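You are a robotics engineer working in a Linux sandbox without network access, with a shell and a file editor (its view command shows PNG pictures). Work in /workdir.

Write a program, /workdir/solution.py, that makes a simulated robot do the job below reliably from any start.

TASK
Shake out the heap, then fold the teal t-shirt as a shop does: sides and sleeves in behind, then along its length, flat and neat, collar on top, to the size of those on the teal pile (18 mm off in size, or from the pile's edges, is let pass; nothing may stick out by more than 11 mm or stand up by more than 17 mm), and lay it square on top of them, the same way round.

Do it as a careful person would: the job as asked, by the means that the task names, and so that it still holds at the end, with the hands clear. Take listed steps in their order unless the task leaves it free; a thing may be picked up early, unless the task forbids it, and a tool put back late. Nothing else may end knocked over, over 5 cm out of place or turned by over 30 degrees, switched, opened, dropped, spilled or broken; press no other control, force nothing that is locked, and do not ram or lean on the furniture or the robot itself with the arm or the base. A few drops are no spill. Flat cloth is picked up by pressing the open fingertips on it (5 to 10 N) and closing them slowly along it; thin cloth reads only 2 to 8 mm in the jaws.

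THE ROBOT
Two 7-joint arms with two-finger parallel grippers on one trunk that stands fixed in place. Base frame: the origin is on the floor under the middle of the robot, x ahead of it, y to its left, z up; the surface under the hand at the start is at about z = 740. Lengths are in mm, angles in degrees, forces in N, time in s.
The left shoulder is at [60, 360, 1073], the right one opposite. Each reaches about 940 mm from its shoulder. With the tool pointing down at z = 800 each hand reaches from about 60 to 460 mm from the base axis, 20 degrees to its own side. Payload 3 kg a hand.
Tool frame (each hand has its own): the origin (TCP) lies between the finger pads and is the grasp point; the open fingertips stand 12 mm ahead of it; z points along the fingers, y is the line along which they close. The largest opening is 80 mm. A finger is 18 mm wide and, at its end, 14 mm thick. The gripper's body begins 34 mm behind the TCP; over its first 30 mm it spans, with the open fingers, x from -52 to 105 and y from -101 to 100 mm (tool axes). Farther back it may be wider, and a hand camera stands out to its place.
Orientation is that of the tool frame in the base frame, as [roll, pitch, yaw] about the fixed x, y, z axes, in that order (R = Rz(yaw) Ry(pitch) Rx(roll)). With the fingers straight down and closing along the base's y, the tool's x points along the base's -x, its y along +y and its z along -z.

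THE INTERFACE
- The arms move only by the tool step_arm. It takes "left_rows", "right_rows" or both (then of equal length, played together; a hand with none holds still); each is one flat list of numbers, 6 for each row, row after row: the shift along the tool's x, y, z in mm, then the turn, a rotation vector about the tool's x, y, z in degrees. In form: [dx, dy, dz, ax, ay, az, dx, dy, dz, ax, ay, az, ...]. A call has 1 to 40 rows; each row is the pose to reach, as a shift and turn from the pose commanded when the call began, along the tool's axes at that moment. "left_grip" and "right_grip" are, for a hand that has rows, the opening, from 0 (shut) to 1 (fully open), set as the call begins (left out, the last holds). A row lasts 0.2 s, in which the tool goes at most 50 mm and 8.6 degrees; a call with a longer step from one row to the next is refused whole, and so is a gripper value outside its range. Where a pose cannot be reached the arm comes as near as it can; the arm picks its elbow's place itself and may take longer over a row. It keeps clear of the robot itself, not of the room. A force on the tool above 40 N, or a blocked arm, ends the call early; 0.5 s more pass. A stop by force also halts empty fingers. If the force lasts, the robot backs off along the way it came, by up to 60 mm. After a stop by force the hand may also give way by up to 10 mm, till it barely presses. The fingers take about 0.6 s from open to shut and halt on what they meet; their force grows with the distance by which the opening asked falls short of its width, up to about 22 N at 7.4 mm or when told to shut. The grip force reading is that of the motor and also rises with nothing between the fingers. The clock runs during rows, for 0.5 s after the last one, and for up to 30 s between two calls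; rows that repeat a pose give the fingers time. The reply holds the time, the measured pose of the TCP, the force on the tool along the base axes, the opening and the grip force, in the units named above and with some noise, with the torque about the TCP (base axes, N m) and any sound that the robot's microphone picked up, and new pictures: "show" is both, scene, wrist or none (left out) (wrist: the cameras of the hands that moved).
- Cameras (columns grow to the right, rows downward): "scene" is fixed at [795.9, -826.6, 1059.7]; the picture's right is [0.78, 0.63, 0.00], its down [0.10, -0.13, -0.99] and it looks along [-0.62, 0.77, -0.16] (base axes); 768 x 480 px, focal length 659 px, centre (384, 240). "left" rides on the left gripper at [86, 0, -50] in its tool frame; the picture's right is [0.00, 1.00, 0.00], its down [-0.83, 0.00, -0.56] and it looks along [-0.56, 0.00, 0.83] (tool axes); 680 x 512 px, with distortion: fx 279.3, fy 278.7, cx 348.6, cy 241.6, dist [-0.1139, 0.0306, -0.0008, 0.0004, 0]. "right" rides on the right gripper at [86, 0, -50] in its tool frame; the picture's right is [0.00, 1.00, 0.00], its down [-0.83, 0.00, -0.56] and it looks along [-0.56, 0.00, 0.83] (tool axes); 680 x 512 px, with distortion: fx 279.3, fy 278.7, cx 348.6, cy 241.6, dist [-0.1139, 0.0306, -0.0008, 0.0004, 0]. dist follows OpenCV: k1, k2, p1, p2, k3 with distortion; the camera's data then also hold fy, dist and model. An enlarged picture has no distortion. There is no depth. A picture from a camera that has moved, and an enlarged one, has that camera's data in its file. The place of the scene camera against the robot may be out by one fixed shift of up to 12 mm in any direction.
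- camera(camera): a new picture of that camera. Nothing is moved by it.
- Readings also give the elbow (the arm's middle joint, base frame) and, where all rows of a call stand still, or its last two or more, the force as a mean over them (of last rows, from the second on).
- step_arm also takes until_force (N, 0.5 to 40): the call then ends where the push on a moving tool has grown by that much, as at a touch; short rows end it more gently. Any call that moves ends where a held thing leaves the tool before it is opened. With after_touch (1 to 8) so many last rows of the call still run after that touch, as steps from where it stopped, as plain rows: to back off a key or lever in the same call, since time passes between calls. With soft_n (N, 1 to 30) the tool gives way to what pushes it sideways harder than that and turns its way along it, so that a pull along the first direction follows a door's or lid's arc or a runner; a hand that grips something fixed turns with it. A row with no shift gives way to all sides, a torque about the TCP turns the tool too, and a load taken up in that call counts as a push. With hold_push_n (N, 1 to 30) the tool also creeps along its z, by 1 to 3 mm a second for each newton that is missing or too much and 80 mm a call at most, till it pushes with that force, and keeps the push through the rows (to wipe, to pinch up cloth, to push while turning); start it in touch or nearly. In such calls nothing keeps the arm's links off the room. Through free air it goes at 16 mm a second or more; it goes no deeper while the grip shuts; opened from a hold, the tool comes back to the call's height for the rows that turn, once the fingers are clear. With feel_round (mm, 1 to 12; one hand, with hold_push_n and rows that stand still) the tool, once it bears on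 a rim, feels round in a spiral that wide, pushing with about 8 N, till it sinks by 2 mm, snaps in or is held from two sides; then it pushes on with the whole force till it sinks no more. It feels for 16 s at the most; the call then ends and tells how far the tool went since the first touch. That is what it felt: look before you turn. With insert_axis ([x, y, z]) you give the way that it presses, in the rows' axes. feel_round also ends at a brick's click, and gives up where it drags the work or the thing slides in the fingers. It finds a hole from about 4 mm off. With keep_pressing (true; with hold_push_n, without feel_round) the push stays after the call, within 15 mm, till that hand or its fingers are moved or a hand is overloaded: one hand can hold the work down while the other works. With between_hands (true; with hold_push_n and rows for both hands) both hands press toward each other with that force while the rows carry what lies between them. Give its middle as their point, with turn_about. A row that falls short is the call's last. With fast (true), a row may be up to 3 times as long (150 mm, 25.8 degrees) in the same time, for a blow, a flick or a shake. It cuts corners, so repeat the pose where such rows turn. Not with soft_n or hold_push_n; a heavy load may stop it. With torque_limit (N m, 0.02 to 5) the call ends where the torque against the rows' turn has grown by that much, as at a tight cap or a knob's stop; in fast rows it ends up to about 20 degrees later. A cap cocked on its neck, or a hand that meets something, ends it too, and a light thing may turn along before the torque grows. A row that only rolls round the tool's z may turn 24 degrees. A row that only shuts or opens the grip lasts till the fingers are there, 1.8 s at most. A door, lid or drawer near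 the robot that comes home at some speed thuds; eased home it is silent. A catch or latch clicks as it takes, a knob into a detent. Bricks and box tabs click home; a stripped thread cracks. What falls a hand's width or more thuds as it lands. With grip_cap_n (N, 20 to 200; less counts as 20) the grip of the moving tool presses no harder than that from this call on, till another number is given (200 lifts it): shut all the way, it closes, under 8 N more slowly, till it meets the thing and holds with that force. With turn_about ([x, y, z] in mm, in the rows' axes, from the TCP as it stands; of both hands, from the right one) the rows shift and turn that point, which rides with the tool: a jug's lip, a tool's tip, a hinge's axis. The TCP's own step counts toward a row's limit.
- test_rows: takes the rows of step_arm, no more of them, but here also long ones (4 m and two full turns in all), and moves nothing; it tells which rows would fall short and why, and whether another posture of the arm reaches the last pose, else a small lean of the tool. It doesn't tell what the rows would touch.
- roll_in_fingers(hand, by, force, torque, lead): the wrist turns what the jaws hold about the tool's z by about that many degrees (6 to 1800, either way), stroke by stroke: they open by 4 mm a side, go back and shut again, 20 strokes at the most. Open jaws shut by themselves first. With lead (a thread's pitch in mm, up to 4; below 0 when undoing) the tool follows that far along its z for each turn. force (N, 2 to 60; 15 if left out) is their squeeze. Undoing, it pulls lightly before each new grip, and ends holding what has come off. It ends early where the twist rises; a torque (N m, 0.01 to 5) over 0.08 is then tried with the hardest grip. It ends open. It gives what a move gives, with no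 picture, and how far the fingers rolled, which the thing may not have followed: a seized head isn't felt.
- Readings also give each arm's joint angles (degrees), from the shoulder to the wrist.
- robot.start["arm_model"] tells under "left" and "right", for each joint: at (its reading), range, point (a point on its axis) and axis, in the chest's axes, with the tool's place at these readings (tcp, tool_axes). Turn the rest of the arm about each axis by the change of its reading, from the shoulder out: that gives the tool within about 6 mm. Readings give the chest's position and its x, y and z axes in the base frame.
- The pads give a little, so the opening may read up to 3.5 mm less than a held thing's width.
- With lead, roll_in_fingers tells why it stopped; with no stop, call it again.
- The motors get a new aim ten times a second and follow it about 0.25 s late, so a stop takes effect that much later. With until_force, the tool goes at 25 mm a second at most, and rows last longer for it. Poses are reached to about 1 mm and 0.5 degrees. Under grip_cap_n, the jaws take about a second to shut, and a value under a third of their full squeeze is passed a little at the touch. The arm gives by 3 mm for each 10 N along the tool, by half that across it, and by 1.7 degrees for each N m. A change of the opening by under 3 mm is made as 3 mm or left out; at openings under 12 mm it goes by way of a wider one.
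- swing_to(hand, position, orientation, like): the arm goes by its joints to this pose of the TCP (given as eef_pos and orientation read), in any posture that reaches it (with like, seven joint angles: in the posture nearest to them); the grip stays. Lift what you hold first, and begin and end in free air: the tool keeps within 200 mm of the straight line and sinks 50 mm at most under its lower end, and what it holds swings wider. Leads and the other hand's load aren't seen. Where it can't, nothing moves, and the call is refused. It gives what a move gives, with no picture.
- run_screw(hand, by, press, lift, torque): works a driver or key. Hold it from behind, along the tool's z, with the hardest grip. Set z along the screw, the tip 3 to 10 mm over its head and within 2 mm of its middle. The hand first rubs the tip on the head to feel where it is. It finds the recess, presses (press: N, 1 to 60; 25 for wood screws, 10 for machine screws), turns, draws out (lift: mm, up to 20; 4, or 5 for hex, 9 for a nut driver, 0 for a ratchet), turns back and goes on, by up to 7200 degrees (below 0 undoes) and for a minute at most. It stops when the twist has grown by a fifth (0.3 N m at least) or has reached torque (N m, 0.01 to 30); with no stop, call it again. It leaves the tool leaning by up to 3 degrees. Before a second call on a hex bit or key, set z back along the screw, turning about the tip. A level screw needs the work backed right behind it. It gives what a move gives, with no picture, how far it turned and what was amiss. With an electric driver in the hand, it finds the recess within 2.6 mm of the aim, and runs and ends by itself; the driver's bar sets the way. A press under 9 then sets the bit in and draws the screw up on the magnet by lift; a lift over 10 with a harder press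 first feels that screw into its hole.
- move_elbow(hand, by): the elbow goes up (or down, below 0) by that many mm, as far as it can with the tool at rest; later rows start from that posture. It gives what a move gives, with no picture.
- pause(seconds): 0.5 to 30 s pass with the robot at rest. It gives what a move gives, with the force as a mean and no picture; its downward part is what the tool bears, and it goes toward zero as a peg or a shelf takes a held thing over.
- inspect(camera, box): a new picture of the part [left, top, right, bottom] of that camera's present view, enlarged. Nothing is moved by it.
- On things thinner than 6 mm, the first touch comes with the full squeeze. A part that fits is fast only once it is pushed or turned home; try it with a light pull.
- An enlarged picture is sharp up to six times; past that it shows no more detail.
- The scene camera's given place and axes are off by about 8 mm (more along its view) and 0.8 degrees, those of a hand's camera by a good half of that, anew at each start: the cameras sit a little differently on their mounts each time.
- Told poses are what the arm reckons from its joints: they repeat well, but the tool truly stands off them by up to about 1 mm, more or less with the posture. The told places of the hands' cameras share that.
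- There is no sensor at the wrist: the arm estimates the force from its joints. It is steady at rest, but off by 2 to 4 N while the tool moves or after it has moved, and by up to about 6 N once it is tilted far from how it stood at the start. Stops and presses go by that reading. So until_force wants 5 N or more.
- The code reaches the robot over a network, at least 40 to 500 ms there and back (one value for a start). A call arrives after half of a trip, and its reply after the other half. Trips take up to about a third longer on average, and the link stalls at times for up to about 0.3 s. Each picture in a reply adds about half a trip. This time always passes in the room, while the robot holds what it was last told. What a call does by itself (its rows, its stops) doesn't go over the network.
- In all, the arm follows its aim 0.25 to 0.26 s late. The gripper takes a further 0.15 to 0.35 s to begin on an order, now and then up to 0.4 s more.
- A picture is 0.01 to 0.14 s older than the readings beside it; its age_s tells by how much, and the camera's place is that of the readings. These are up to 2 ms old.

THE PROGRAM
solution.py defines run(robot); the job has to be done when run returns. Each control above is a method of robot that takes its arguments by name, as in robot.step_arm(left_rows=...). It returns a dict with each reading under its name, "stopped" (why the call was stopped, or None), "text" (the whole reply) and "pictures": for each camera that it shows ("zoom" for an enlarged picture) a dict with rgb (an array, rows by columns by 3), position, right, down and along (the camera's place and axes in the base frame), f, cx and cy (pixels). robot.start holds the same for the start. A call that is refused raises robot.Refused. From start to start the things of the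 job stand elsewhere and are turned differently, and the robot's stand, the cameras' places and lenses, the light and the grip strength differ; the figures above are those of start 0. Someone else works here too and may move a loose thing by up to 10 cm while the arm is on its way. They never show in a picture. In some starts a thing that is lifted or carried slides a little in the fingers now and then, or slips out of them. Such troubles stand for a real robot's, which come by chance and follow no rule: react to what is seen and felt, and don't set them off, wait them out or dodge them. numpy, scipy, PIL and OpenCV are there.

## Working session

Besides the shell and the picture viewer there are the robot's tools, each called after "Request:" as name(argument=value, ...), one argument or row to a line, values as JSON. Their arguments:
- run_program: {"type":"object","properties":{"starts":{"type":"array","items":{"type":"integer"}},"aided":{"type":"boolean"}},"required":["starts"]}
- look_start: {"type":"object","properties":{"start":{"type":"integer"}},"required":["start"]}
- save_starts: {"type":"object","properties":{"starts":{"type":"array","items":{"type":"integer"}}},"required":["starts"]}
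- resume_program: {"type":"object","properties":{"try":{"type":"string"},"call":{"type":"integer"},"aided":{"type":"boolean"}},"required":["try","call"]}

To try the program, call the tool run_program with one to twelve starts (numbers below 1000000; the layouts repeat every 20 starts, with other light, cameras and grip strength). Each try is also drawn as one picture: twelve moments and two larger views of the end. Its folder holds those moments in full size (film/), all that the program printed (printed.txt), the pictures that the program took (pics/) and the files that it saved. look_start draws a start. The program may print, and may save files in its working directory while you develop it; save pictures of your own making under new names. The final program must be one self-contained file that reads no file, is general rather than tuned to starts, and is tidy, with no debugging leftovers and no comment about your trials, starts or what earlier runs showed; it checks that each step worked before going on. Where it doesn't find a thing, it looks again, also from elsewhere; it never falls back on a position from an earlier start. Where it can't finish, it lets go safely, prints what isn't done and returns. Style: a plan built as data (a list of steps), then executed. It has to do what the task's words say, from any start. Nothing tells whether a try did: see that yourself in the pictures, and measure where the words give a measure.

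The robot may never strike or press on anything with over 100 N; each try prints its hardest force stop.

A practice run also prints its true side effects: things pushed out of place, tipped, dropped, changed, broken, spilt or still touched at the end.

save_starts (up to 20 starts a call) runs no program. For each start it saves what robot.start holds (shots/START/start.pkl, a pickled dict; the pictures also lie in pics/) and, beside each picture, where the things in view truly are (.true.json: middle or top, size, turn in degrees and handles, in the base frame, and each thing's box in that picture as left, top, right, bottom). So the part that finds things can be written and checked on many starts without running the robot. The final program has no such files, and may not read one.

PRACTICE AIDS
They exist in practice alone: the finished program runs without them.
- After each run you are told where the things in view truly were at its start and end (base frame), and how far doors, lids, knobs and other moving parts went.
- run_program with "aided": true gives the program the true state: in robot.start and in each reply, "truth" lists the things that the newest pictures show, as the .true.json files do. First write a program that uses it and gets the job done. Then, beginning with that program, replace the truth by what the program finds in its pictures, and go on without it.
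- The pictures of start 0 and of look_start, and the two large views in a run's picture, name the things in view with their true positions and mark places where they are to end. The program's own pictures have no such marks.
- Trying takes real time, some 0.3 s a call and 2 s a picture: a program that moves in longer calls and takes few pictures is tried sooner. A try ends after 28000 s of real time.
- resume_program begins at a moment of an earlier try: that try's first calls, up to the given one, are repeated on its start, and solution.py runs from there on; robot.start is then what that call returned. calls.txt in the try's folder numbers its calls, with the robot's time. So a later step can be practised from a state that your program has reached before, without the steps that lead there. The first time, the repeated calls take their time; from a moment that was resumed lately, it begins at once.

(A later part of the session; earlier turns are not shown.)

View /workdir/tmp/m.png

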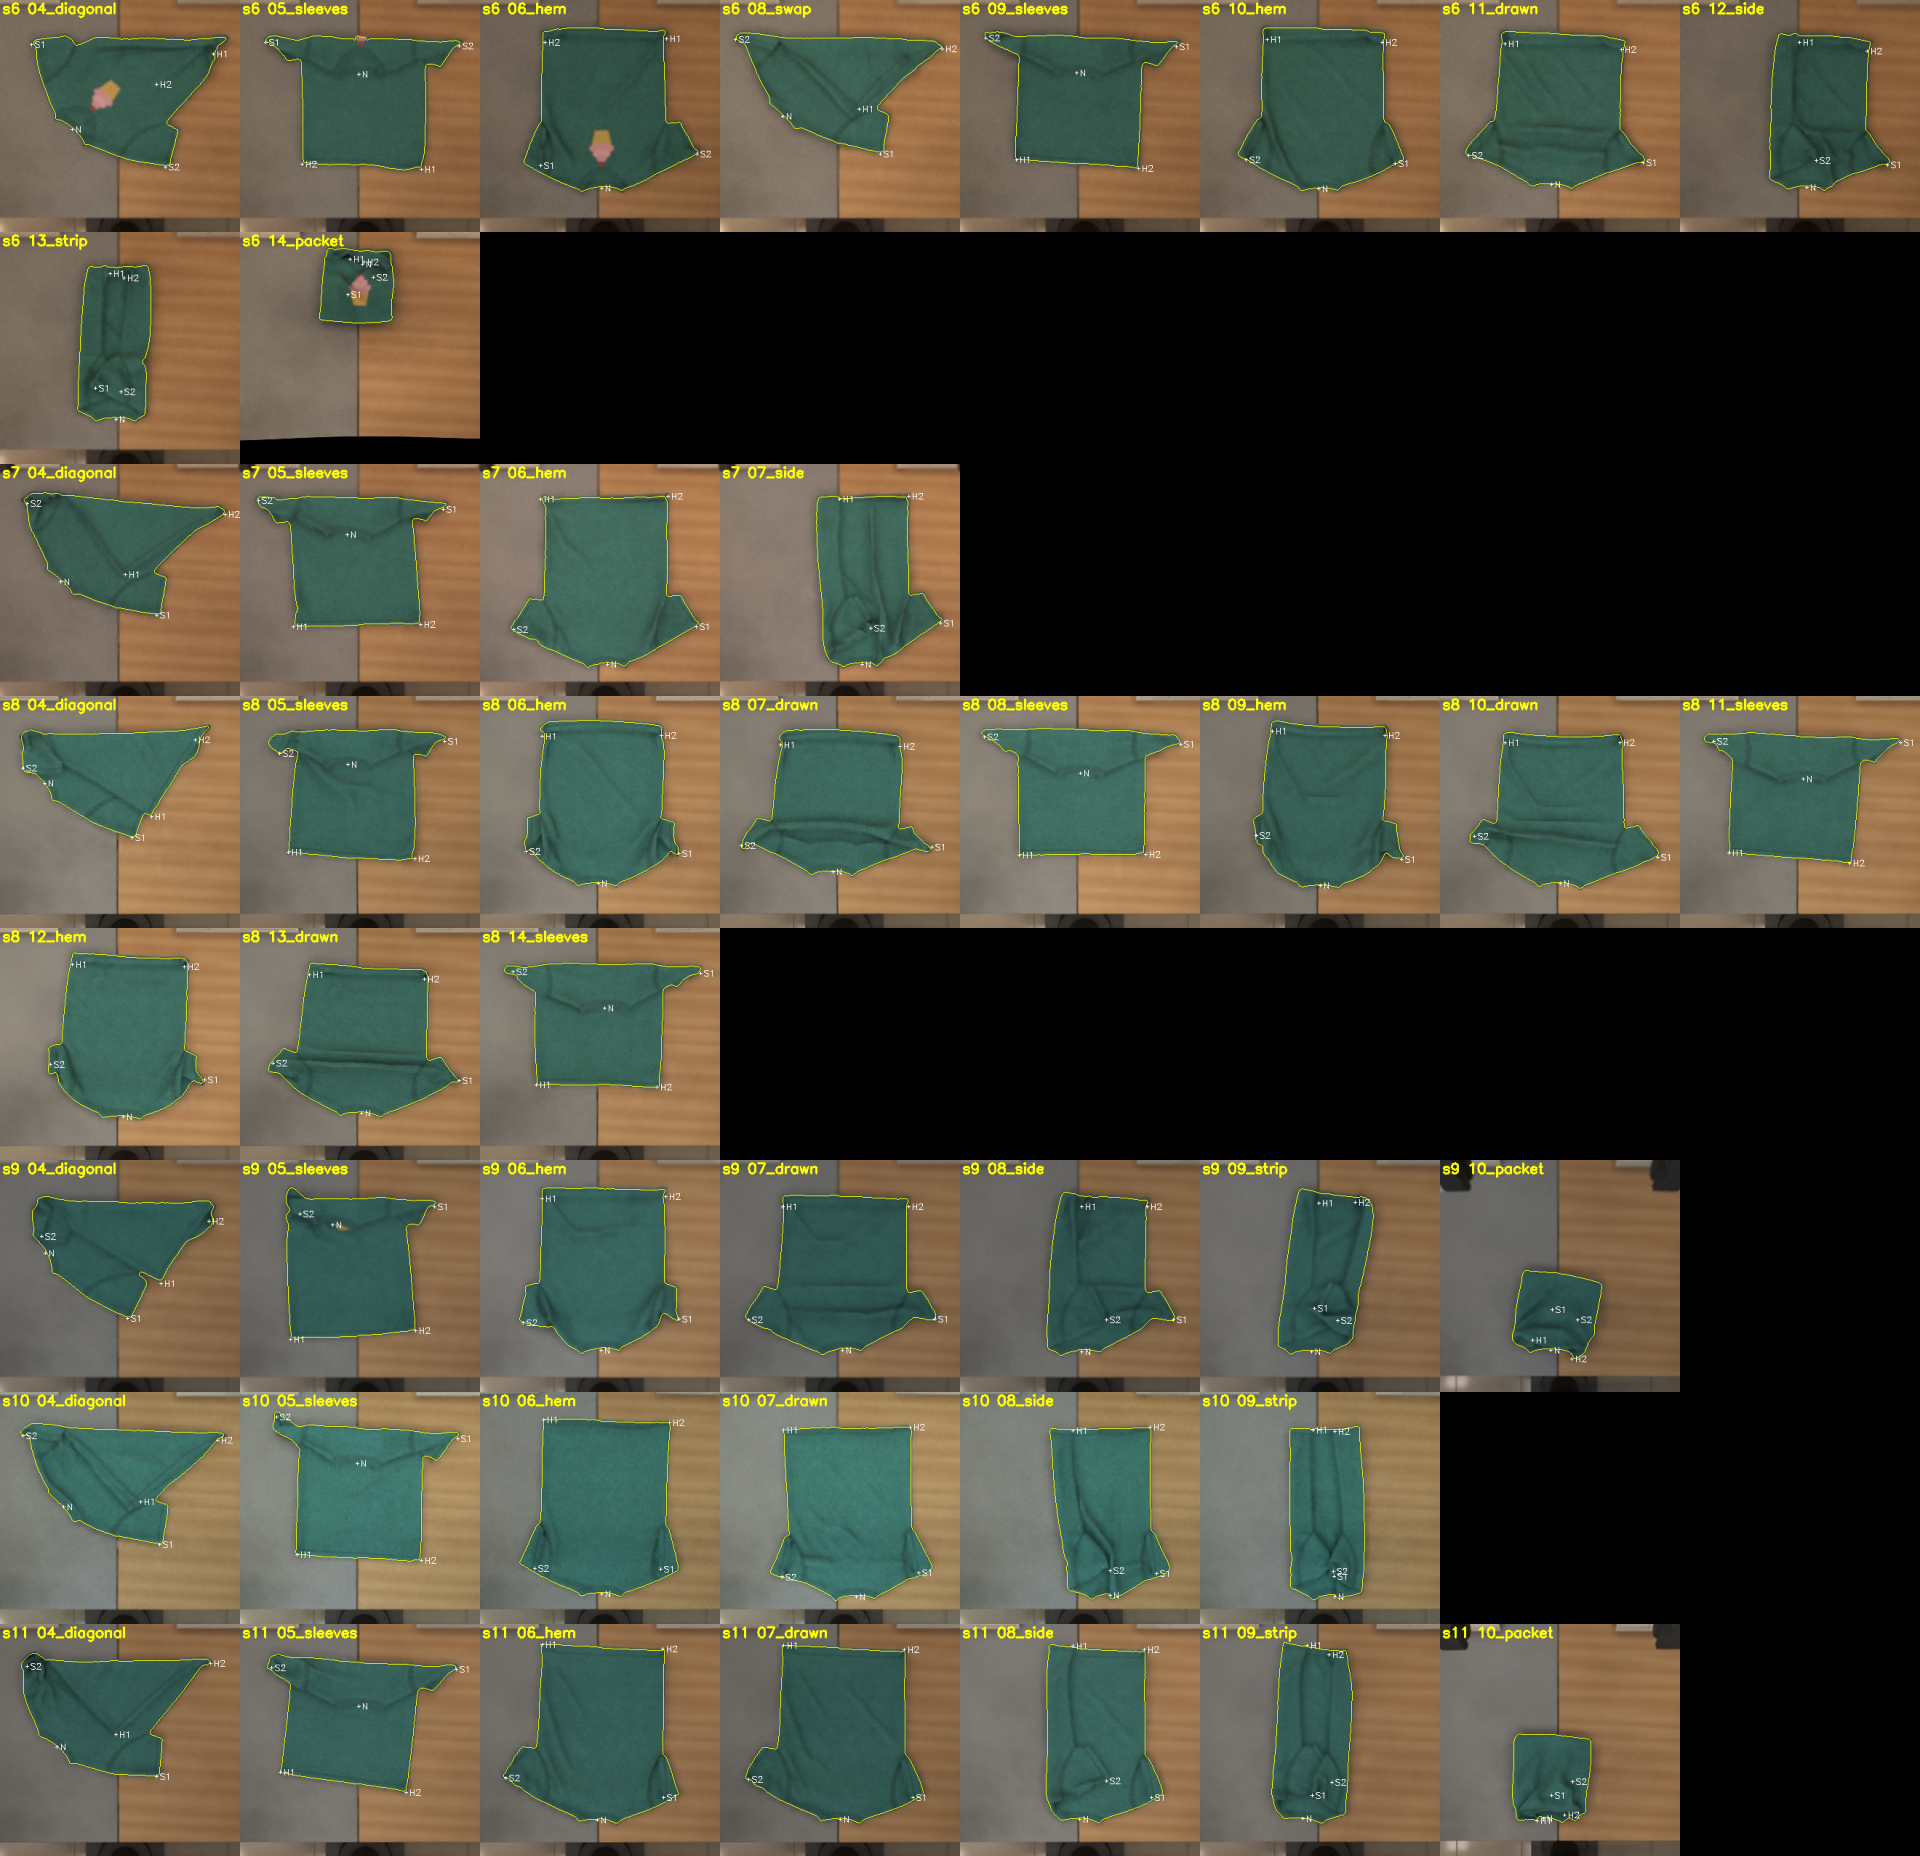

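```bash
cd /workdir && for k in 2 3 5 7; do echo "== $k"; grep -v "   T " runs/013_start$k/log.txt | grep -B16 "^FAILED" | cut -c1-260; done
```

```text
== 2
   r p=[399.8, -85.2, 950.0] err=0.3/0.3 F=[-0.7, 1.6, -0.2] w=79.9 q=[59, -8, -20, 148, -4, 40, 42]
#86 hover t=222.6 wall=1558 stop=None
   l p=[793.6, 165.3, 763.8] err=0.9/0.3 F=[0.3, -1.2, -0.5] w=21.8 q=[4, 64, 16, 66, -18, 53, 22]
   r p=[457.8, 266.3, 762.5] err=1.6/0.2 F=[0.1, 1.7, -0.2] w=22.1 q=[64, 60, -10, 73, 11, 49, 53]
#87 touch t=223.9 wall=1565 stop=None
   l p=[793.2, 164.7, 755.1] err=1.9/0.5 F=[0.0, -1.1, 5.0] w=21.8 q=[5, 65, 16, 65, -18, 52, 22]
   r p=[458.5, 267.5, 755.7] err=1.6/0.2 F=[-0.8, -0.5, 6.3] w=22.1 q=[64, 61, -10, 72, 11, 48, 53]
#88 shut t=225.1 wall=1571 stop=None
   l p=[792.5, 154.1, 755.2] err=1.3/0.2 F=[-0.3, 0.2, 4.8] w=2.0 q=[6, 66, 16, 64, -18, 53, 23]
   r p=[458.2, 256.8, 755.9] err=1.5/0.2 F=[0.7, 2.3, 3.5] w=2.0 q=[64, 59, -10, 76, 11, 46, 52]
#89 fold t=231.0 wall=1600 stop=None
   l p=[791.8, 48.6, 761.0] err=1.0/0.3 F=[0.8, -0.7, -0.2] w=2.0 q=[13, 80, 27, 38, -29, 66, 30]
   r p=[454.7, -47.4, 760.6] err=1.5/0.4 F=[-1.0, 1.9, 1.1] w=2.0 q=[52, 29, -11, 134, 17, 18, 27]
#90 release t=232.9 wall=1610 stop=None
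   l p=[789.7, 35.7, 760.2] err=82.7/0.4 F=[-0.5, -1.7, 0.9] w=40.1 q=[17, 83, 24, 30, -26, 69, 28]
   r p=[454.4, -66.3, 760.5] err=79.2/0.3 F=[-0.5, 1.3, 0.3] w=40.1 q=[50, 28, -10, 136, 17, 17, 25]
FAILED the left hand did not get there
== 3
SIDE right {'depth': 15, 'rest': 24, 'slant': 18, 'release': (26, 40)} {'right': [751.0, -147.0], 'left': [454.0, -239.0]} {'right': np.float64(114.0), 'left': np.float64(110.99061780203543)}
#66 pre t=184.5 wall=1162 stop=None
   r p=[750.4, -147.2, 900.8] err=1.0/0.5 F=[-3.4, -0.6, 2.3] w=80.0 q=[11, 42, 8, 82, -6, 56, 20]
   l p=[399.1, 114.5, 949.6] err=1.1/0.4 F=[-2.3, 0.7, -0.9] w=80.0 q=[7, -12, 30, 151, 10, 40, 28]
#67 hover t=187.5 wall=1167 stop=None
   r p=[750.9, -143.3, 763.5] err=0.9/0.1 F=[-1.4, 0.4, 2.9] w=22.4 q=[12, 56, 6, 80, -7, 45, 21]
   l p=[452.8, -234.4, 764.2] err=1.2/0.2 F=[-1.4, -0.2, 0.2] w=21.7 q=[38, 57, 24, 83, -28, 46, 71]
#68 touch t=188.9 wall=1176 stop=None
   r p=[750.2, -142.2, 759.2] err=2.3/0.2 F=[-1.1, 0.1, 6.1] w=22.4 q=[12, 56, 6, 80, -7, 45, 21]
   l p=[453.9, -234.7, 755.0] err=2.0/0.2 F=[-0.7, 0.6, 5.0] w=21.8 q=[38, 58, 23, 82, -28, 46, 71]
#69 shut t=190.6 wall=1187 stop=None
   r p=[750.7, -131.6, 758.6] err=0.8/0.4 F=[-2.6, -2.1, 5.2] w=4.3 q=[14, 57, 6, 78, -8, 46, 22]
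   l p=[454.4, -225.0, 755.0] err=1.6/0.3 F=[-1.9, -2.2, 5.7] w=2.2 q=[37, 57, 23, 85, -28, 44, 71]
#70 fold t=193.7 wall=1212 stop=None
   l p=[454.1, -206.5, 808.1] err=247.3/18.0 F=[-1.0, -0.6, -1.1] w=2.2 q=[34, 48, 25, 91, -26, 46, 70]
   r p=[750.6, -125.1, 775.2] err=62.0/0.3 F=[-2.1, -0.5, 2.2] w=4.2 q=[-10, 65, 41, 76, -46, 56, 40]
FAILED the left hand did not get there
== 5
   r p=[420.3, -174.8, 763.1] err=0.7/0.1 F=[-0.8, 2.2, 0.7] w=3.6 q=[-2, 23, 21, 150, -43, 12, 73]
#52 release t=141.8 wall=1089 stop=None
   l p=[503.1, 329.1, 828.9] err=1.2/0.1 F=[2.2, 0.9, 0.3] w=30.2 q=[-3, 11, 6, 148, -3, 21, -8]
   r p=[414.9, -199.5, 832.2] err=1.2/0.1 F=[-0.9, 1.3, 1.5] w=29.5 q=[-23, 7, 44, 158, -15, 18, 49]
#53 look drawn t=145.4 wall=1093 stop=None
   r p=[470.1, 14.6, 1330.4] err=0.6/0.4 F=[-0.1, 1.6, 1.2] w=79.9 q=[4, 25, 54, 53, -7, 121, 54]
   l p=[439.9, 459.0, 1081.2] err=1.6/0.2 F=[1.4, 0.3, -2.4] w=79.4 q=[-10, -28, -4, 145, -2, 63, -43]
   truth drawn {'name': 'teal t-shirt', 'centre': [551.0, 44.0, 745.0], 'corners': [[463.0, 311.0, 758.0], [405.0, -194.0, 747.0], [774.0, -131.0, 756.0], [776.0, 192.0, 766.0]], 'top_z': 771.0, 'own_corners': [[767.0, 195.0, 768.0], [769.0, -130.0, 764.0], [4
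STATE drawn area 150712.0 w337-348 m1.5 L427 r267,243 True print False
SIDE left {'depth': 22, 'rest': 24, 'slant': 18, 'release': (60, 0)} {'left': [771.0, 191.0], 'right': [489.0, 309.0]} {'left': 104.0, 'right': 104.0}
#55 pre t=148.8 wall=1098 stop=None
   l p=[770.9, 191.4, 899.4] err=0.8/0.1 F=[1.5, 1.8, 0.5] w=79.4 q=[9, 43, 6, 80, -5, 57, 16]
   r p=[399.7, -84.7, 950.4] err=0.6/0.2 F=[-1.1, 1.8, -0.3] w=79.9 q=[-19, -15, 59, 147, 19, 42, 26]
#56 hover t=153.8 wall=1103 stop=None
   l p=[769.5, 183.9, 840.3] err=76.3/0.4 F=[-0.2, 0.8, 0.6] w=29.0 q=[-29, 80, 75, 75, -76, 78, 38]
   r p=[479.6, 263.1, 851.0] err=95.7/0.6 F=[0.1, 2.7, -0.2] w=29.3 q=[31, 59, 38, 71, -36, 62, 77]
FAILED the right hand did not get there
== 7
SIDE right {'depth': 15, 'rest': 22, 'slant': 0, 'release': (40, 55)} {'right': [747.0, -167.0], 'left': [436.0, -245.0]} {'right': np.float64(114.0), 'left': np.float64(114.0)}
#70 pre t=211.4 wall=1328 stop=None
   r p=[746.3, -167.2, 900.4] err=0.9/0.3 F=[0.5, 0.1, -0.7] w=79.5 q=[17, 40, -2, 86, 1, 55, 15]
   l p=[398.8, 114.3, 950.2] err=1.4/0.2 F=[-0.2, 0.9, 1.2] w=79.9 q=[24, -11, 12, 151, 4, 40, 33]
#71 hover t=214.7 wall=1333 stop=None
   r p=[746.5, -163.3, 763.9] err=0.8/0.4 F=[1.0, -0.3, 0.1] w=21.8 q=[18, 54, -3, 83, 3, 44, 15]
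   l p=[435.3, -240.6, 764.5] err=0.9/0.2 F=[1.2, 0.7, 1.1] w=21.8 q=[48, 53, 12, 85, -14, 43, 66]
#72 touch t=216.3 wall=1344 stop=None
   r p=[747.1, -162.7, 755.3] err=1.7/0.2 F=[0.8, 0.5, 4.1] w=21.8 q=[18, 55, -2, 83, 3, 42, 14]
   l p=[436.0, -240.5, 755.5] err=1.5/0.3 F=[-0.1, 1.3, 6.5] w=21.8 q=[48, 54, 12, 84, -14, 42, 65]
#73 shut t=218.3 wall=1359 stop=None
   r p=[747.9, -151.9, 755.1] err=1.1/0.5 F=[-0.3, -0.8, 7.1] w=2.6 q=[19, 55, -2, 82, 3, 43, 15]
   l p=[435.8, -230.9, 755.8] err=2.0/0.1 F=[0.6, -2.4, 5.6] w=2.6 q=[48, 53, 12, 87, -14, 41, 65]
#74 fold t=220.6 wall=1381 stop=None
   l p=[435.9, -191.9, 828.8] err=214.4/0.1 F=[0.8, -1.1, 0.7] w=1.9 q=[44, 40, 13, 99, -13, 43, 63]
   r p=[746.5, -136.5, 781.1] err=70.7/0.4 F=[-0.1, 1.2, -1.3] w=2.6 q=[20, 53, -2, 81, 3, 46, 17]
FAILED the left hand did not get there
```

```bash
cd /workdir && for k in 0 4 9 10; do echo "== $k"; grep -v "   T " runs/013_start$k/log.txt | grep -B$([ $k = 10 ] && echo 26 || echo 10) "^FAILED" | cut -c1-260; done; tail -3 runs/013_start4/calls.txt | cut -c1-300
```

```text
== 0
   truth packet {'name': 'teal t-shirt', 'centre': [672.0, 46.0, 756.0], 'corners': [[571.0, 146.0, 766.0], [586.0, -60.0, 767.0], [768.0, -60.0, 761.0], [769.0, 147.0, 768.0]], 'top_z': 787.0, 'own_corners': [[757.0, 65.0, 755.0], [741.0, 12.0, 750.0], [633.0
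PACKET [684.  48.] 1.4 225 216
#129 pile look t=420.6 wall=2119 stop=None
   r p=[525.1, -705.2, 1099.4] err=0.7/0.3 F=[-1.0, 1.5, -0.1] w=79.6 q=[-19, 19, -16, 88, -9, 95, -34] stops so far: 1, the hardest at 40 N
PILE pile [ 475.5 -704.8] -12.7 226 199 [([474.0, -704.0, 771.0], -12.0, 0), ([484.0, -707.0, 750.0], -15.0, 0)]
COURSE (array([424.26091461,  41.86028807]), 1.3923745582541898) 19
#131 beside t=425.5 wall=2125 stop=None
   r p=[443.7, -847.7, 762.6] err=0.7/0.2 F=[-1.8, 3.1, 0.1] w=79.6 q=[-46, 41, -5, 109, 6, 30, -134] stops so far: 1, the hardest at 40 N
#132 push t=431.1 wall=2135 stop=stopped in row 23 (right hand): the force on the tool passed its limit at 40 N (the readings are from after the stop); the commanded pose is now the measured one
   r p=[499.6, -530.2, 762.7] err=67.0/2.4 F=[0.3, 3.6, -1.0] w=79.6 q=[-22, 26, 1, 141, -2, 14, -117] stops so far: 2, the hardest at 40 N stopped in row 23 (right hand): the force on the tool passed its limit at 40 N (the readings are from after the stop); t
FAILED stopped in row 23 (right hand): the force on the tool passed its limit at 40 N (the readings are from after the stop); the commanded pose is now the measured one
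== 4
#90 pile look t=256.9 wall=1471 stop=None
   r p=[581.5, -653.7, 1099.1] err=1.8/0.2 F=[0.0, 0.8, -1.1] w=79.9 q=[-12, 24, -17, 80, -5, 99, -29]
PILE pile [ 530.4 -652.9] 17.4 227 200 [([529.0, -652.0, 771.0], 18.0, 0), ([538.0, -639.0, 750.0], 15.0, 0)]
COURSE (array([391.70054995,  48.88476538]), -5.0497735325629804) 15
#92 beside t=261.8 wall=1475 stop=None
   r p=[575.0, -792.3, 763.1] err=1.4/0.1 F=[-0.4, 0.1, -0.5] w=79.9 q=[-39, 47, -1, 96, 2, 37, -148]
#93 push t=267.5 wall=1484 stop=None
   r p=[454.6, -432.6, 761.7] err=1.0/0.1 F=[0.6, -1.5, -0.2] w=79.9 q=[-10, 20, 0, 153, 1, 6, -116]
#94 push t=269.3 wall=1488 stop=stopped in row 6 (right hand): the force on the tool passed its limit at 40 N (the readings are from after the stop); the commanded pose is now the measured one
   r p=[434.7, -369.7, 763.3] err=307.2/16.9 F=[-0.3, 0.1, -0.3] w=79.9 q=[2, 18, -2, 158, 6, 4, -107] stops so far: 1, the hardest at 40 N stopped in row 6 (right hand): the force on the tool passed its limit at 40 N (the readings are from after the stop); th
FAILED stopped in row 6 (right hand): the force on the tool passed its limit at 40 N (the readings are from after the stop); the commanded pose is now the measured one
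== 9
   truth packet {'name': 'teal t-shirt', 'centre': [432.0, 28.0, 753.0], 'corners': [[301.0, -35.0, 745.0], [506.0, -96.0, 754.0], [544.0, 113.0, 762.0], [338.0, 139.0, 747.0]], 'top_z': 786.0, 'own_corners': [[353.0, 95.0, 772.0], [303.0, -13.0, 748.0], [437.
PACKET [425.  32.] 169.0 225 221
#98 pile look t=282.8 wall=1508 stop=None
   r p=[511.7, -733.8, 1100.0] err=0.4/0.1 F=[-2.3, 2.4, 0.4] w=79.9 q=[-42, 20, 9, 86, -16, 96, -32]
PILE pile [ 461.6 -733.9] -6.7 226 200 [([461.0, -733.0, 771.0], -6.0, 0), ([470.0, -735.0, 750.0], -9.0, 0)]
COURSE (array([ 500., -258.]), -6.0) 5
#100 beside t=287.5 wall=1513 stop=None
   r p=[444.9, -879.5, 761.9] err=0.5/0.3 F=[-1.1, 0.9, 1.0] w=79.9 q=[-65, 45, 12, 102, -16, 34, -127]
#101 push t=293.6 wall=1523 stop=stopped in row 27 (right hand): the force on the tool passed its limit at 40 N (the readings are from after the stop); the commanded pose is now the measured one
   r p=[480.3, -509.7, 763.6] err=136.1/1.7 F=[-2.6, 1.8, 1.2] w=79.9 q=[-36, 24, 12, 144, -22, 13, -89] stops so far: 1, the hardest at 40 N stopped in row 27 (right hand): the force on the tool passed its limit at 40 N (the readings are from after the stop);
FAILED stopped in row 27 (right hand): the force on the tool passed its limit at 40 N (the readings are from after the stop); the commanded pose is now the measured one
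== 10
#94 hover t=256.5 wall=1472 stop=None
   l p=[308.0, 80.3, 762.1] err=2.7/0.3 F=[-0.3, 1.7, 2.9] w=25.4 q=[86, 22, -25, 153, 56, 11, -82]
   r p=[298.7, -81.7, 764.4] err=0.7/0.2 F=[0.2, -0.8, 1.5] w=25.4 q=[27, 19, 13, 156, -41, 6, -11]
#95 touch t=258.0 wall=1485 stop=None
   l p=[307.0, 80.2, 757.5] err=1.1/0.3 F=[-0.2, -0.5, 3.3] w=25.4 q=[85, 23, -24, 153, 58, 10, -83]
   r p=[298.9, -81.7, 756.4] err=0.8/0.3 F=[-0.6, -1.2, 5.8] w=25.4 q=[30, 21, 10, 156, -44, 5, -9]
#96 shut t=259.4 wall=1496 stop=None
   l p=[319.6, 79.8, 757.4] err=0.6/0.3 F=[-0.1, -0.7, 3.2] w=0.0 q=[84, 24, -24, 151, 56, 11, -84]
   r p=[310.6, -81.7, 756.6] err=1.7/0.3 F=[-2.5, -0.1, 7.0] w=2.0 q=[27, 21, 11, 155, -42, 6, -11]
MISSED edge
#97 again t=262.0 wall=1516 stop=None
   l p=[320.1, 80.1, 796.7] err=0.9/0.2 F=[0.5, -0.5, -0.2] w=40.2 q=[94, 16, -37, 156, 41, 15, -71]
   r p=[311.1, -82.8, 795.1] err=1.1/0.1 F=[0.1, -0.6, 0.2] w=39.8 q=[15, 13, 25, 158, -30, 11, -21]
#98 hover t=264.3 wall=1527 stop=None
   l p=[313.8, 79.2, 764.2] err=1.1/0.2 F=[0.0, -1.0, 1.8] w=28.1 q=[86, 23, -27, 153, 54, 12, -82]
   r p=[307.5, -81.6, 763.7] err=0.6/0.3 F=[-0.9, -1.5, 0.2] w=28.1 q=[24, 20, 15, 156, -40, 8, -13]
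#99 touch t=265.8 wall=1538 stop=None
   l p=[314.5, 79.7, 757.4] err=0.5/0.2 F=[2.0, 1.9, 0.9] w=28.1 q=[84, 24, -24, 152, 57, 11, -83]
   r p=[308.0, -81.5, 756.5] err=1.0/0.2 F=[0.0, -0.1, 5.2] w=27.7 q=[28, 21, 11, 155, -43, 6, -10]
#100 shut t=267.3 wall=1551 stop=None
   l p=[328.6, 79.5, 756.4] err=1.1/0.1 F=[-0.5, -1.0, 5.5] w=0.0 q=[83, 25, -25, 150, 55, 12, -84]
   r p=[321.1, -81.1, 756.7] err=1.5/0.3 F=[-1.3, -1.8, 4.0] w=1.2 q=[26, 22, 12, 153, -42, 7, -12]
MISSED edge
#101 again t=270.6 wall=1572 stop=None
   l p=[328.4, 79.8, 795.5] err=0.4/0.2 F=[1.0, 1.4, 1.4] w=40.2 q=[93, 17, -37, 154, 41, 15, -72]
   r p=[321.4, -82.3, 794.9] err=1.9/0.3 F=[1.0, 0.2, 0.5] w=40.2 q=[14, 14, 26, 157, -30, 13, -22]
FAILED the edge did not come into the jaws
94 270.6 s step_arm
95 271.4 s step_arm
96 273.0 s step_arm
```

```bash
cd /workdir && for k in 0 1 2 3 4 5 6 7 8 9 10 11; do echo "== $k"; grep -v "   T " runs/012_start$k/log.txt | grep -A1 -E "^#[0-9]+ push|^TURN|^AIM|^===|TROUBLE" | grep -v "^--" | grep -v "pre t=" | cut -c1-150; done
```

```text
== 0
=== side 1 slant 0 pitch 0 yaw 0 mid 25
AIM [ 515. -591.] -15.0
#24 push t=71.5 wall=178 stop=None
   r p=[484.8, -703.7, 760.0] err=1.0/0.1 F=[-0.6, 1.4, -1.3] w=79.8 q=[-61, 35, 20, 124, -28, 24, -94]
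TURN 15 SLIP 0
#28 beside t=82.2 wall=185 stop=None
AIM [ 521. -341.] 3.0
#29 push t=87.6 wall=191 stop=None
   r p=[526.7, -457.6, 758.8] err=0.4/0.1 F=[-0.3, 2.0, -0.5] w=79.8 q=[-40, 30, 22, 137, -37, 18, -78]
AIM [ 506. -592.] -9.0
#34 push t=105.6 wall=205 stop=None
   r p=[524.7, -472.4, 757.8] err=0.2/0.1 F=[-1.5, 3.0, -0.2] w=79.8 q=[-37, 33, 28, 131, -74, 47, -29]
AIM [ 496. -641.] -13.0
#39 push t=121.8 wall=217 stop=None
   r p=[522.0, -527.4, 778.2] err=0.7/0.2 F=[-0.9, 2.9, -0.1] w=79.8 q=[-50, 28, 25, 136, -32, 22, -74]
== 1
=== side 1 slant 0 pitch 0 yaw 0 mid 0
AIM [ 468. -620.] -2.0
#24 push t=64.8 wall=185 stop=None
   r p=[464.1, -736.7, 758.8] err=0.3/0.1 F=[0.2, -0.3, -1.1] w=79.8 q=[-67, 36, 21, 123, -29, 26, -111]
TURN 30 SLIP 0
#28 beside t=75.2 wall=194 stop=None
AIM [ 396. -385.] 30.0
#29 push t=80.5 wall=200 stop=None
   r p=[454.8, -485.4, 759.3] err=0.9/0.2 F=[0.2, -0.7, -0.5] w=79.8 q=[-49, 25, 22, 148, -46, 13, -103]
AIM [ 455. -630.] 1.0
#34 push t=97.7 wall=216 stop=None
   r p=[453.2, -509.2, 757.5] err=0.6/0.3 F=[-0.5, 0.6, -2.0] w=79.8 q=[-100, -83, 119, 143, 92, 41, -147]
AIM [ 446. -688.] -3.0
#39 push t=113.1 wall=229 stop=None
   r p=[452.0, -571.7, 778.2] err=0.2/0.2 F=[1.0, 0.0, -1.0] w=79.8 q=[-128, -66, 110, 138, 87, 60, -168]
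== 2
=== side 1 slant 12 pitch 0 yaw 0 mid 25
AIM [ 465. -494.] 20.0
#24 push t=60.7 wall=166 stop=None
   r p=[504.6, -603.3, 758.8] err=0.5/0.2 F=[-0.1, 0.0, -0.2] w=79.6 q=[-27, 29, -1, 134, 1, 17, -140]
TURN -45 SLIP 0
#28 beside t=71.2 wall=174 stop=None
AIM [ 455. -256.] -22.0
#29 push t=76.2 wall=182 stop=None
   r p=[411.1, -364.4, 758.4] err=0.6/0.2 F=[0.8, 0.2, 0.3] w=79.6 q=[8, 18, -2, 160, 26, 1, -89]
AIM [ 485. -500.] 28.0
#34 push t=89.8 wall=197 stop=None
   r p=[428.2, -393.4, 758.5] err=0.7/0.3 F=[-0.3, 2.3, 0.1] w=79.6 q=[24, 22, -26, 150, -103, 18, -16]
AIM [ 501. -547.] 24.0
#39 push t=105.5 wall=210 stop=None
   r p=[454.8, -440.3, 778.1] err=0.8/0.3 F=[-0.9, 1.7, 0.0] w=79.6 q=[18, 19, -22, 152, 36, 12, -152]
== 3
=== side 1 slant 12 pitch 0 yaw 0 mid 0
AIM [ 521. -619.] -28.0
#24 push t=58.2 wall=178 stop=None
   r p=[466.0, -722.0, 758.9] err=0.7/0.1 F=[-2.7, -1.5, 2.6] w=79.8 q=[-112, 78, 71, 119, -89, 68, -57]
TURN 0 SLIP 12
#28 beside t=66.5 wall=185 stop=None
AIM [ 568. -372.] -25.0
#29 push t=71.5 wall=192 stop=None
   r p=[518.6, -478.1, 759.6] err=0.7/0.1 F=[-2.8, -1.8, 2.7] w=79.7 q=[-95, 80, 72, 133, -94, 70, -28]
AIM [ 562. -632.] -20.0
#34 push t=85.5 wall=206 stop=None
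   r p=[603.7, -517.5, 758.0] err=0.1/0.3 F=[-3.2, 1.6, 3.0] w=79.8 q=[-62, 63, 59, 110, -88, 80, -28]
AIM [ 495. -657.] -25.0
#39 push t=100.0 wall=219 stop=None
   r p=[543.5, -551.6, 778.2] err=0.5/0.1 F=[-0.8, 0.3, 4.0] w=79.8 q=[-92, 67, 68, 125, -82, 60, -39]
== 4
=== side 1 slant 20 pitch 0 yaw 0 mid 25
AIM [ 507. -523.] 15.0
#24 push t=62.9 wall=185 stop=None
   r p=[536.5, -635.3, 758.9] err=0.7/0.2 F=[0.1, -1.1, -1.2] w=79.9 q=[-70, 42, 36, 121, -48, 32, -102] stops so far: 2, the hardest at 40 N
TURN 0 SLIP -22
#28 beside t=73.4 wall=192 stop=None
AIM [ 529. -274.] 16.0
#29 push t=78.5 wall=197 stop=None
   r p=[561.2, -387.2, 761.7] err=2.8/1.0 F=[-0.3, -4.6, 6.3] w=79.9 q=[-47, 38, 38, 130, -51, 29, -74] stops so far: 2, the hardest at 40 N
AIM [ 501. -553.] 33.0
#34 push t=92.6 wall=208 stop=stopped in row 11 (right hand): the force on the tool passed its limit at 40 N (the readings are from after the stop); t
   r p=[404.7, -297.4, 757.5] err=157.2/0.3 F=[-1.9, -1.5, -2.2] w=79.9 q=[-95, -40, 130, 164, 3, -7, -85] stops so far: 3, the hardest at 40 N stoppe
AIM [ 572. -542.] 36.0
#39 push t=109.6 wall=221 stop=None
   r p=[503.8, -447.3, 778.3] err=0.3/0.1 F=[-1.4, 0.6, -0.4] w=79.9 q=[-70, 36, 50, 139, -63, 31, -94] stops so far: 3, the hardest at 40 N
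== 5
=== side 1 slant 20 pitch 0 yaw 0 mid 0
AIM [ 527. -546.] 4.0
#24 push t=58.5 wall=185 stop=None
   r p=[534.8, -663.5, 758.9] err=1.0/0.1 F=[-1.4, 1.2, 2.9] w=79.9 q=[-82, 51, 48, 117, -61, 41, -88] stops so far: 2, the hardest at 40 N
TURN -30 SLIP 15
#28 beside t=68.1 wall=191 stop=None
AIM [ 505. -299.] -25.0
#29 push t=73.1 wall=197 stop=None
   r p=[455.2, -404.4, 759.6] err=0.7/0.3 F=[-1.0, -0.1, 0.8] w=79.9 q=[-67, 34, 46, 147, -73, 25, -20] stops so far: 2, the hardest at 40 N
AIM [ 582. -560.] 10.0
#34 push t=86.1 wall=207 stop=None
   r p=[560.6, -440.4, 758.8] err=0.9/0.4 F=[-1.7, 3.3, -0.4] w=79.9 q=[-133, -45, 135, 136, -1, 10, -88] stops so far: 2, the hardest at 40 N
AIM [ 504. -633.] -9.0
#39 push t=100.6 wall=220 stop=None
   r p=[521.8, -518.2, 778.6] err=0.6/0.3 F=[-1.8, 3.7, -0.5] w=79.9 q=[-143, -40, 130, 133, 61, 34, -141] stops so far: 2, the hardest at 40 N
== 6
=== side 1 slant 0 pitch -20 yaw 0 mid 25
TROUBLE the right hand did not get there
#5 back t=15.8 wall=12 stop=None
AIM [ 571. -538.] 2.0
#18 push t=53.3 wall=160 stop=None
   r p=[574.4, -654.2, 759.5] err=0.8/0.2 F=[0.0, -1.4, 1.3] w=80.0 q=[-54, 41, 23, 114, -31, 31, -101]
TURN -45 SLIP 20
#22 beside t=63.1 wall=167 stop=None
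AIM [ 566. -294.] -41.0
#23 push t=68.2 wall=173 stop=stopped in row 22 (right hand): the force on the tool passed its limit at 40 N (the readings are from after the stop); t
   r p=[488.7, -396.7, 761.3] err=14.6/2.0 F=[0.7, -0.3, 1.4] w=80.0 q=[-25, 24, 14, 147, -28, 12, -35] stops so far: 1, the hardest at 40 N stopped i
AIM [ 621. -561.] 11.0
#28 push t=80.9 wall=186 stop=None
   r p=[597.2, -442.8, 758.0] err=0.8/0.2 F=[0.4, 2.0, 2.7] w=80.0 q=[-30, 37, 26, 122, -80, 44, -41] stops so far: 1, the hardest at 40 N
AIM [ 501. -621.] -23.0
#33 push t=95.0 wall=198 stop=None
   r p=[545.8, -513.7, 778.2] err=0.4/0.2 F=[0.8, 0.3, 0.7] w=80.0 q=[-45, 30, 24, 132, -30, 23, -63] stops so far: 1, the hardest at 40 N
== 7
=== side 1 slant 0 pitch -20 yaw 0 mid 0
TROUBLE the right hand did not get there
#5 back t=15.5 wall=12 stop=None
AIM [ 504. -517.] -3.0
#18 push t=56.9 wall=173 stop=None
   r p=[497.0, -633.5, 758.3] err=1.4/0.2 F=[-0.1, 0.8, -0.9] w=79.9 q=[-48, 31, 13, 131, -20, 20, -104]
TURN 30 SLIP 12
#22 beside t=66.9 wall=179 stop=None
AIM [ 389. -299.] 29.0
#23 push t=72.0 wall=184 stop=None
   r p=[445.2, -400.6, 759.3] err=0.7/0.3 F=[-1.0, -0.5, 1.9] w=79.9 q=[-27, 21, 12, 153, -38, 7, -96]
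AIM [ 504. -521.] 1.0
#28 push t=89.3 wall=197 stop=None
   r p=[501.7, -400.1, 757.3] err=1.0/0.3 F=[1.1, 1.4, -0.7] w=79.9 q=[-116, -46, 130, 143, 21, 16, -91]
AIM [ 454. -579.] -3.0
#33 push t=104.9 wall=210 stop=None
   r p=[459.6, -462.3, 777.6] err=0.6/0.2 F=[0.3, 0.9, 0.7] w=79.9 q=[-137, -29, 134, 147, 61, 24, -145]
== 8
=== side 1 slant 12 pitch -20 yaw 0 mid 25
AIM [ 577. -576.] -23.0
#24 push t=60.9 wall=168 stop=None
   r p=[531.2, -683.0, 759.4] err=0.5/0.2 F=[-0.9, 0.7, 0.4] w=79.8 q=[-23, 36, -10, 120, 14, 25, -111]
TURN 0 SLIP -18
#28 beside t=69.2 wall=175 stop=None
AIM [ 728. -384.] -21.0
#29 push t=74.2 wall=183 stop=None
   r p=[686.5, -491.9, 759.0] err=0.6/0.3 F=[-4.2, -3.3, 5.5] w=79.8 q=[-3, 44, -9, 104, 11, 33, -88]
AIM [ 541. -578.] -16.0
#34 push t=88.1 wall=198 stop=None
   r p=[574.7, -461.8, 758.0] err=0.2/0.4 F=[-0.7, -0.3, -1.3] w=79.8 q=[11, 35, -16, 123, -36, 35, -45]
AIM [ 585. -651.] -18.0
#39 push t=101.7 wall=210 stop=None
   r p=[621.3, -540.4, 778.1] err=0.2/0.3 F=[-0.8, 2.1, 1.0] w=79.8 q=[-10, 35, -7, 117, 9, 28, -96]
== 9
=== side 1 slant 12 pitch -20 yaw 0 mid 0
TROUBLE the right hand did not get there
#5 back t=11.8 wall=10 stop=None
== 10
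=== side 1 slant 0 pitch 0 yaw 30 mid 25
AIM [ 512. -508.] -11.0
#24 push t=57.0 wall=164 stop=None
   r p=[489.6, -622.6, 758.6] err=0.4/0.2 F=[1.3, -0.5, -0.1] w=80.0 q=[-55, 31, 19, 133, -30, 20, -88]
TURN 20 SLIP 10
#28 beside t=66.3 wall=173 stop=None
AIM [ 455. -273.] 11.0
#29 push t=71.4 wall=180 stop=None
   r p=[476.9, -387.5, 758.9] err=0.8/0.4 F=[0.6, -1.7, 0.3] w=80.0 q=[-33, 25, 21, 147, -43, 13, -72]
AIM [ 512. -514.] -7.0
#34 push t=88.6 wall=198 stop=None
   r p=[526.7, -392.9, 758.4] err=0.7/0.3 F=[-0.9, -1.1, 0.0] w=80.0 q=[-121, -46, 132, 137, 12, 24, -78]
AIM [ 456. -571.] -11.0
#39 push t=103.0 wall=211 stop=None
   r p=[477.8, -456.0, 777.8] err=0.6/0.2 F=[0.9, 0.2, 0.7] w=80.0 q=[-136, -31, 134, 144, 60, 26, -134]
== 11
=== side 1 slant 0 pitch 0 yaw 30 mid 0
AIM [ 534. -566.] -21.0
#24 push t=55.4 wall=163 stop=None
   r p=[492.4, -674.4, 758.9] err=0.4/0.1 F=[0.4, -1.2, 0.4] w=80.0 q=[-28, 32, -7, 128, 11, 20, -113]
TURN 20 SLIP -10
#28 beside t=63.9 wall=169 stop=None
AIM [ 598. -327.] 2.0
#29 push t=68.9 wall=177 stop=None
   r p=[601.5, -443.3, 758.1] err=1.0/0.1 F=[-0.3, -1.3, 0.2] w=80.0 q=[-5, 33, -3, 125, 5, 22, -104]
AIM [ 502. -565.] -16.0
#34 push t=83.6 wall=192 stop=None
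   r p=[535.9, -449.5, 758.0] err=0.6/0.3 F=[0.3, -0.4, 0.4] w=80.0 q=[8, 31, -13, 130, -43, 34, -39]
AIM [ 522. -623.] -19.0
#39 push t=97.0 wall=205 stop=None
   r p=[561.1, -512.6, 778.0] err=0.7/0.2 F=[0.4, 0.8, 1.1] w=80.0 q=[-10, 28, -6, 131, 7, 21, -93]
```

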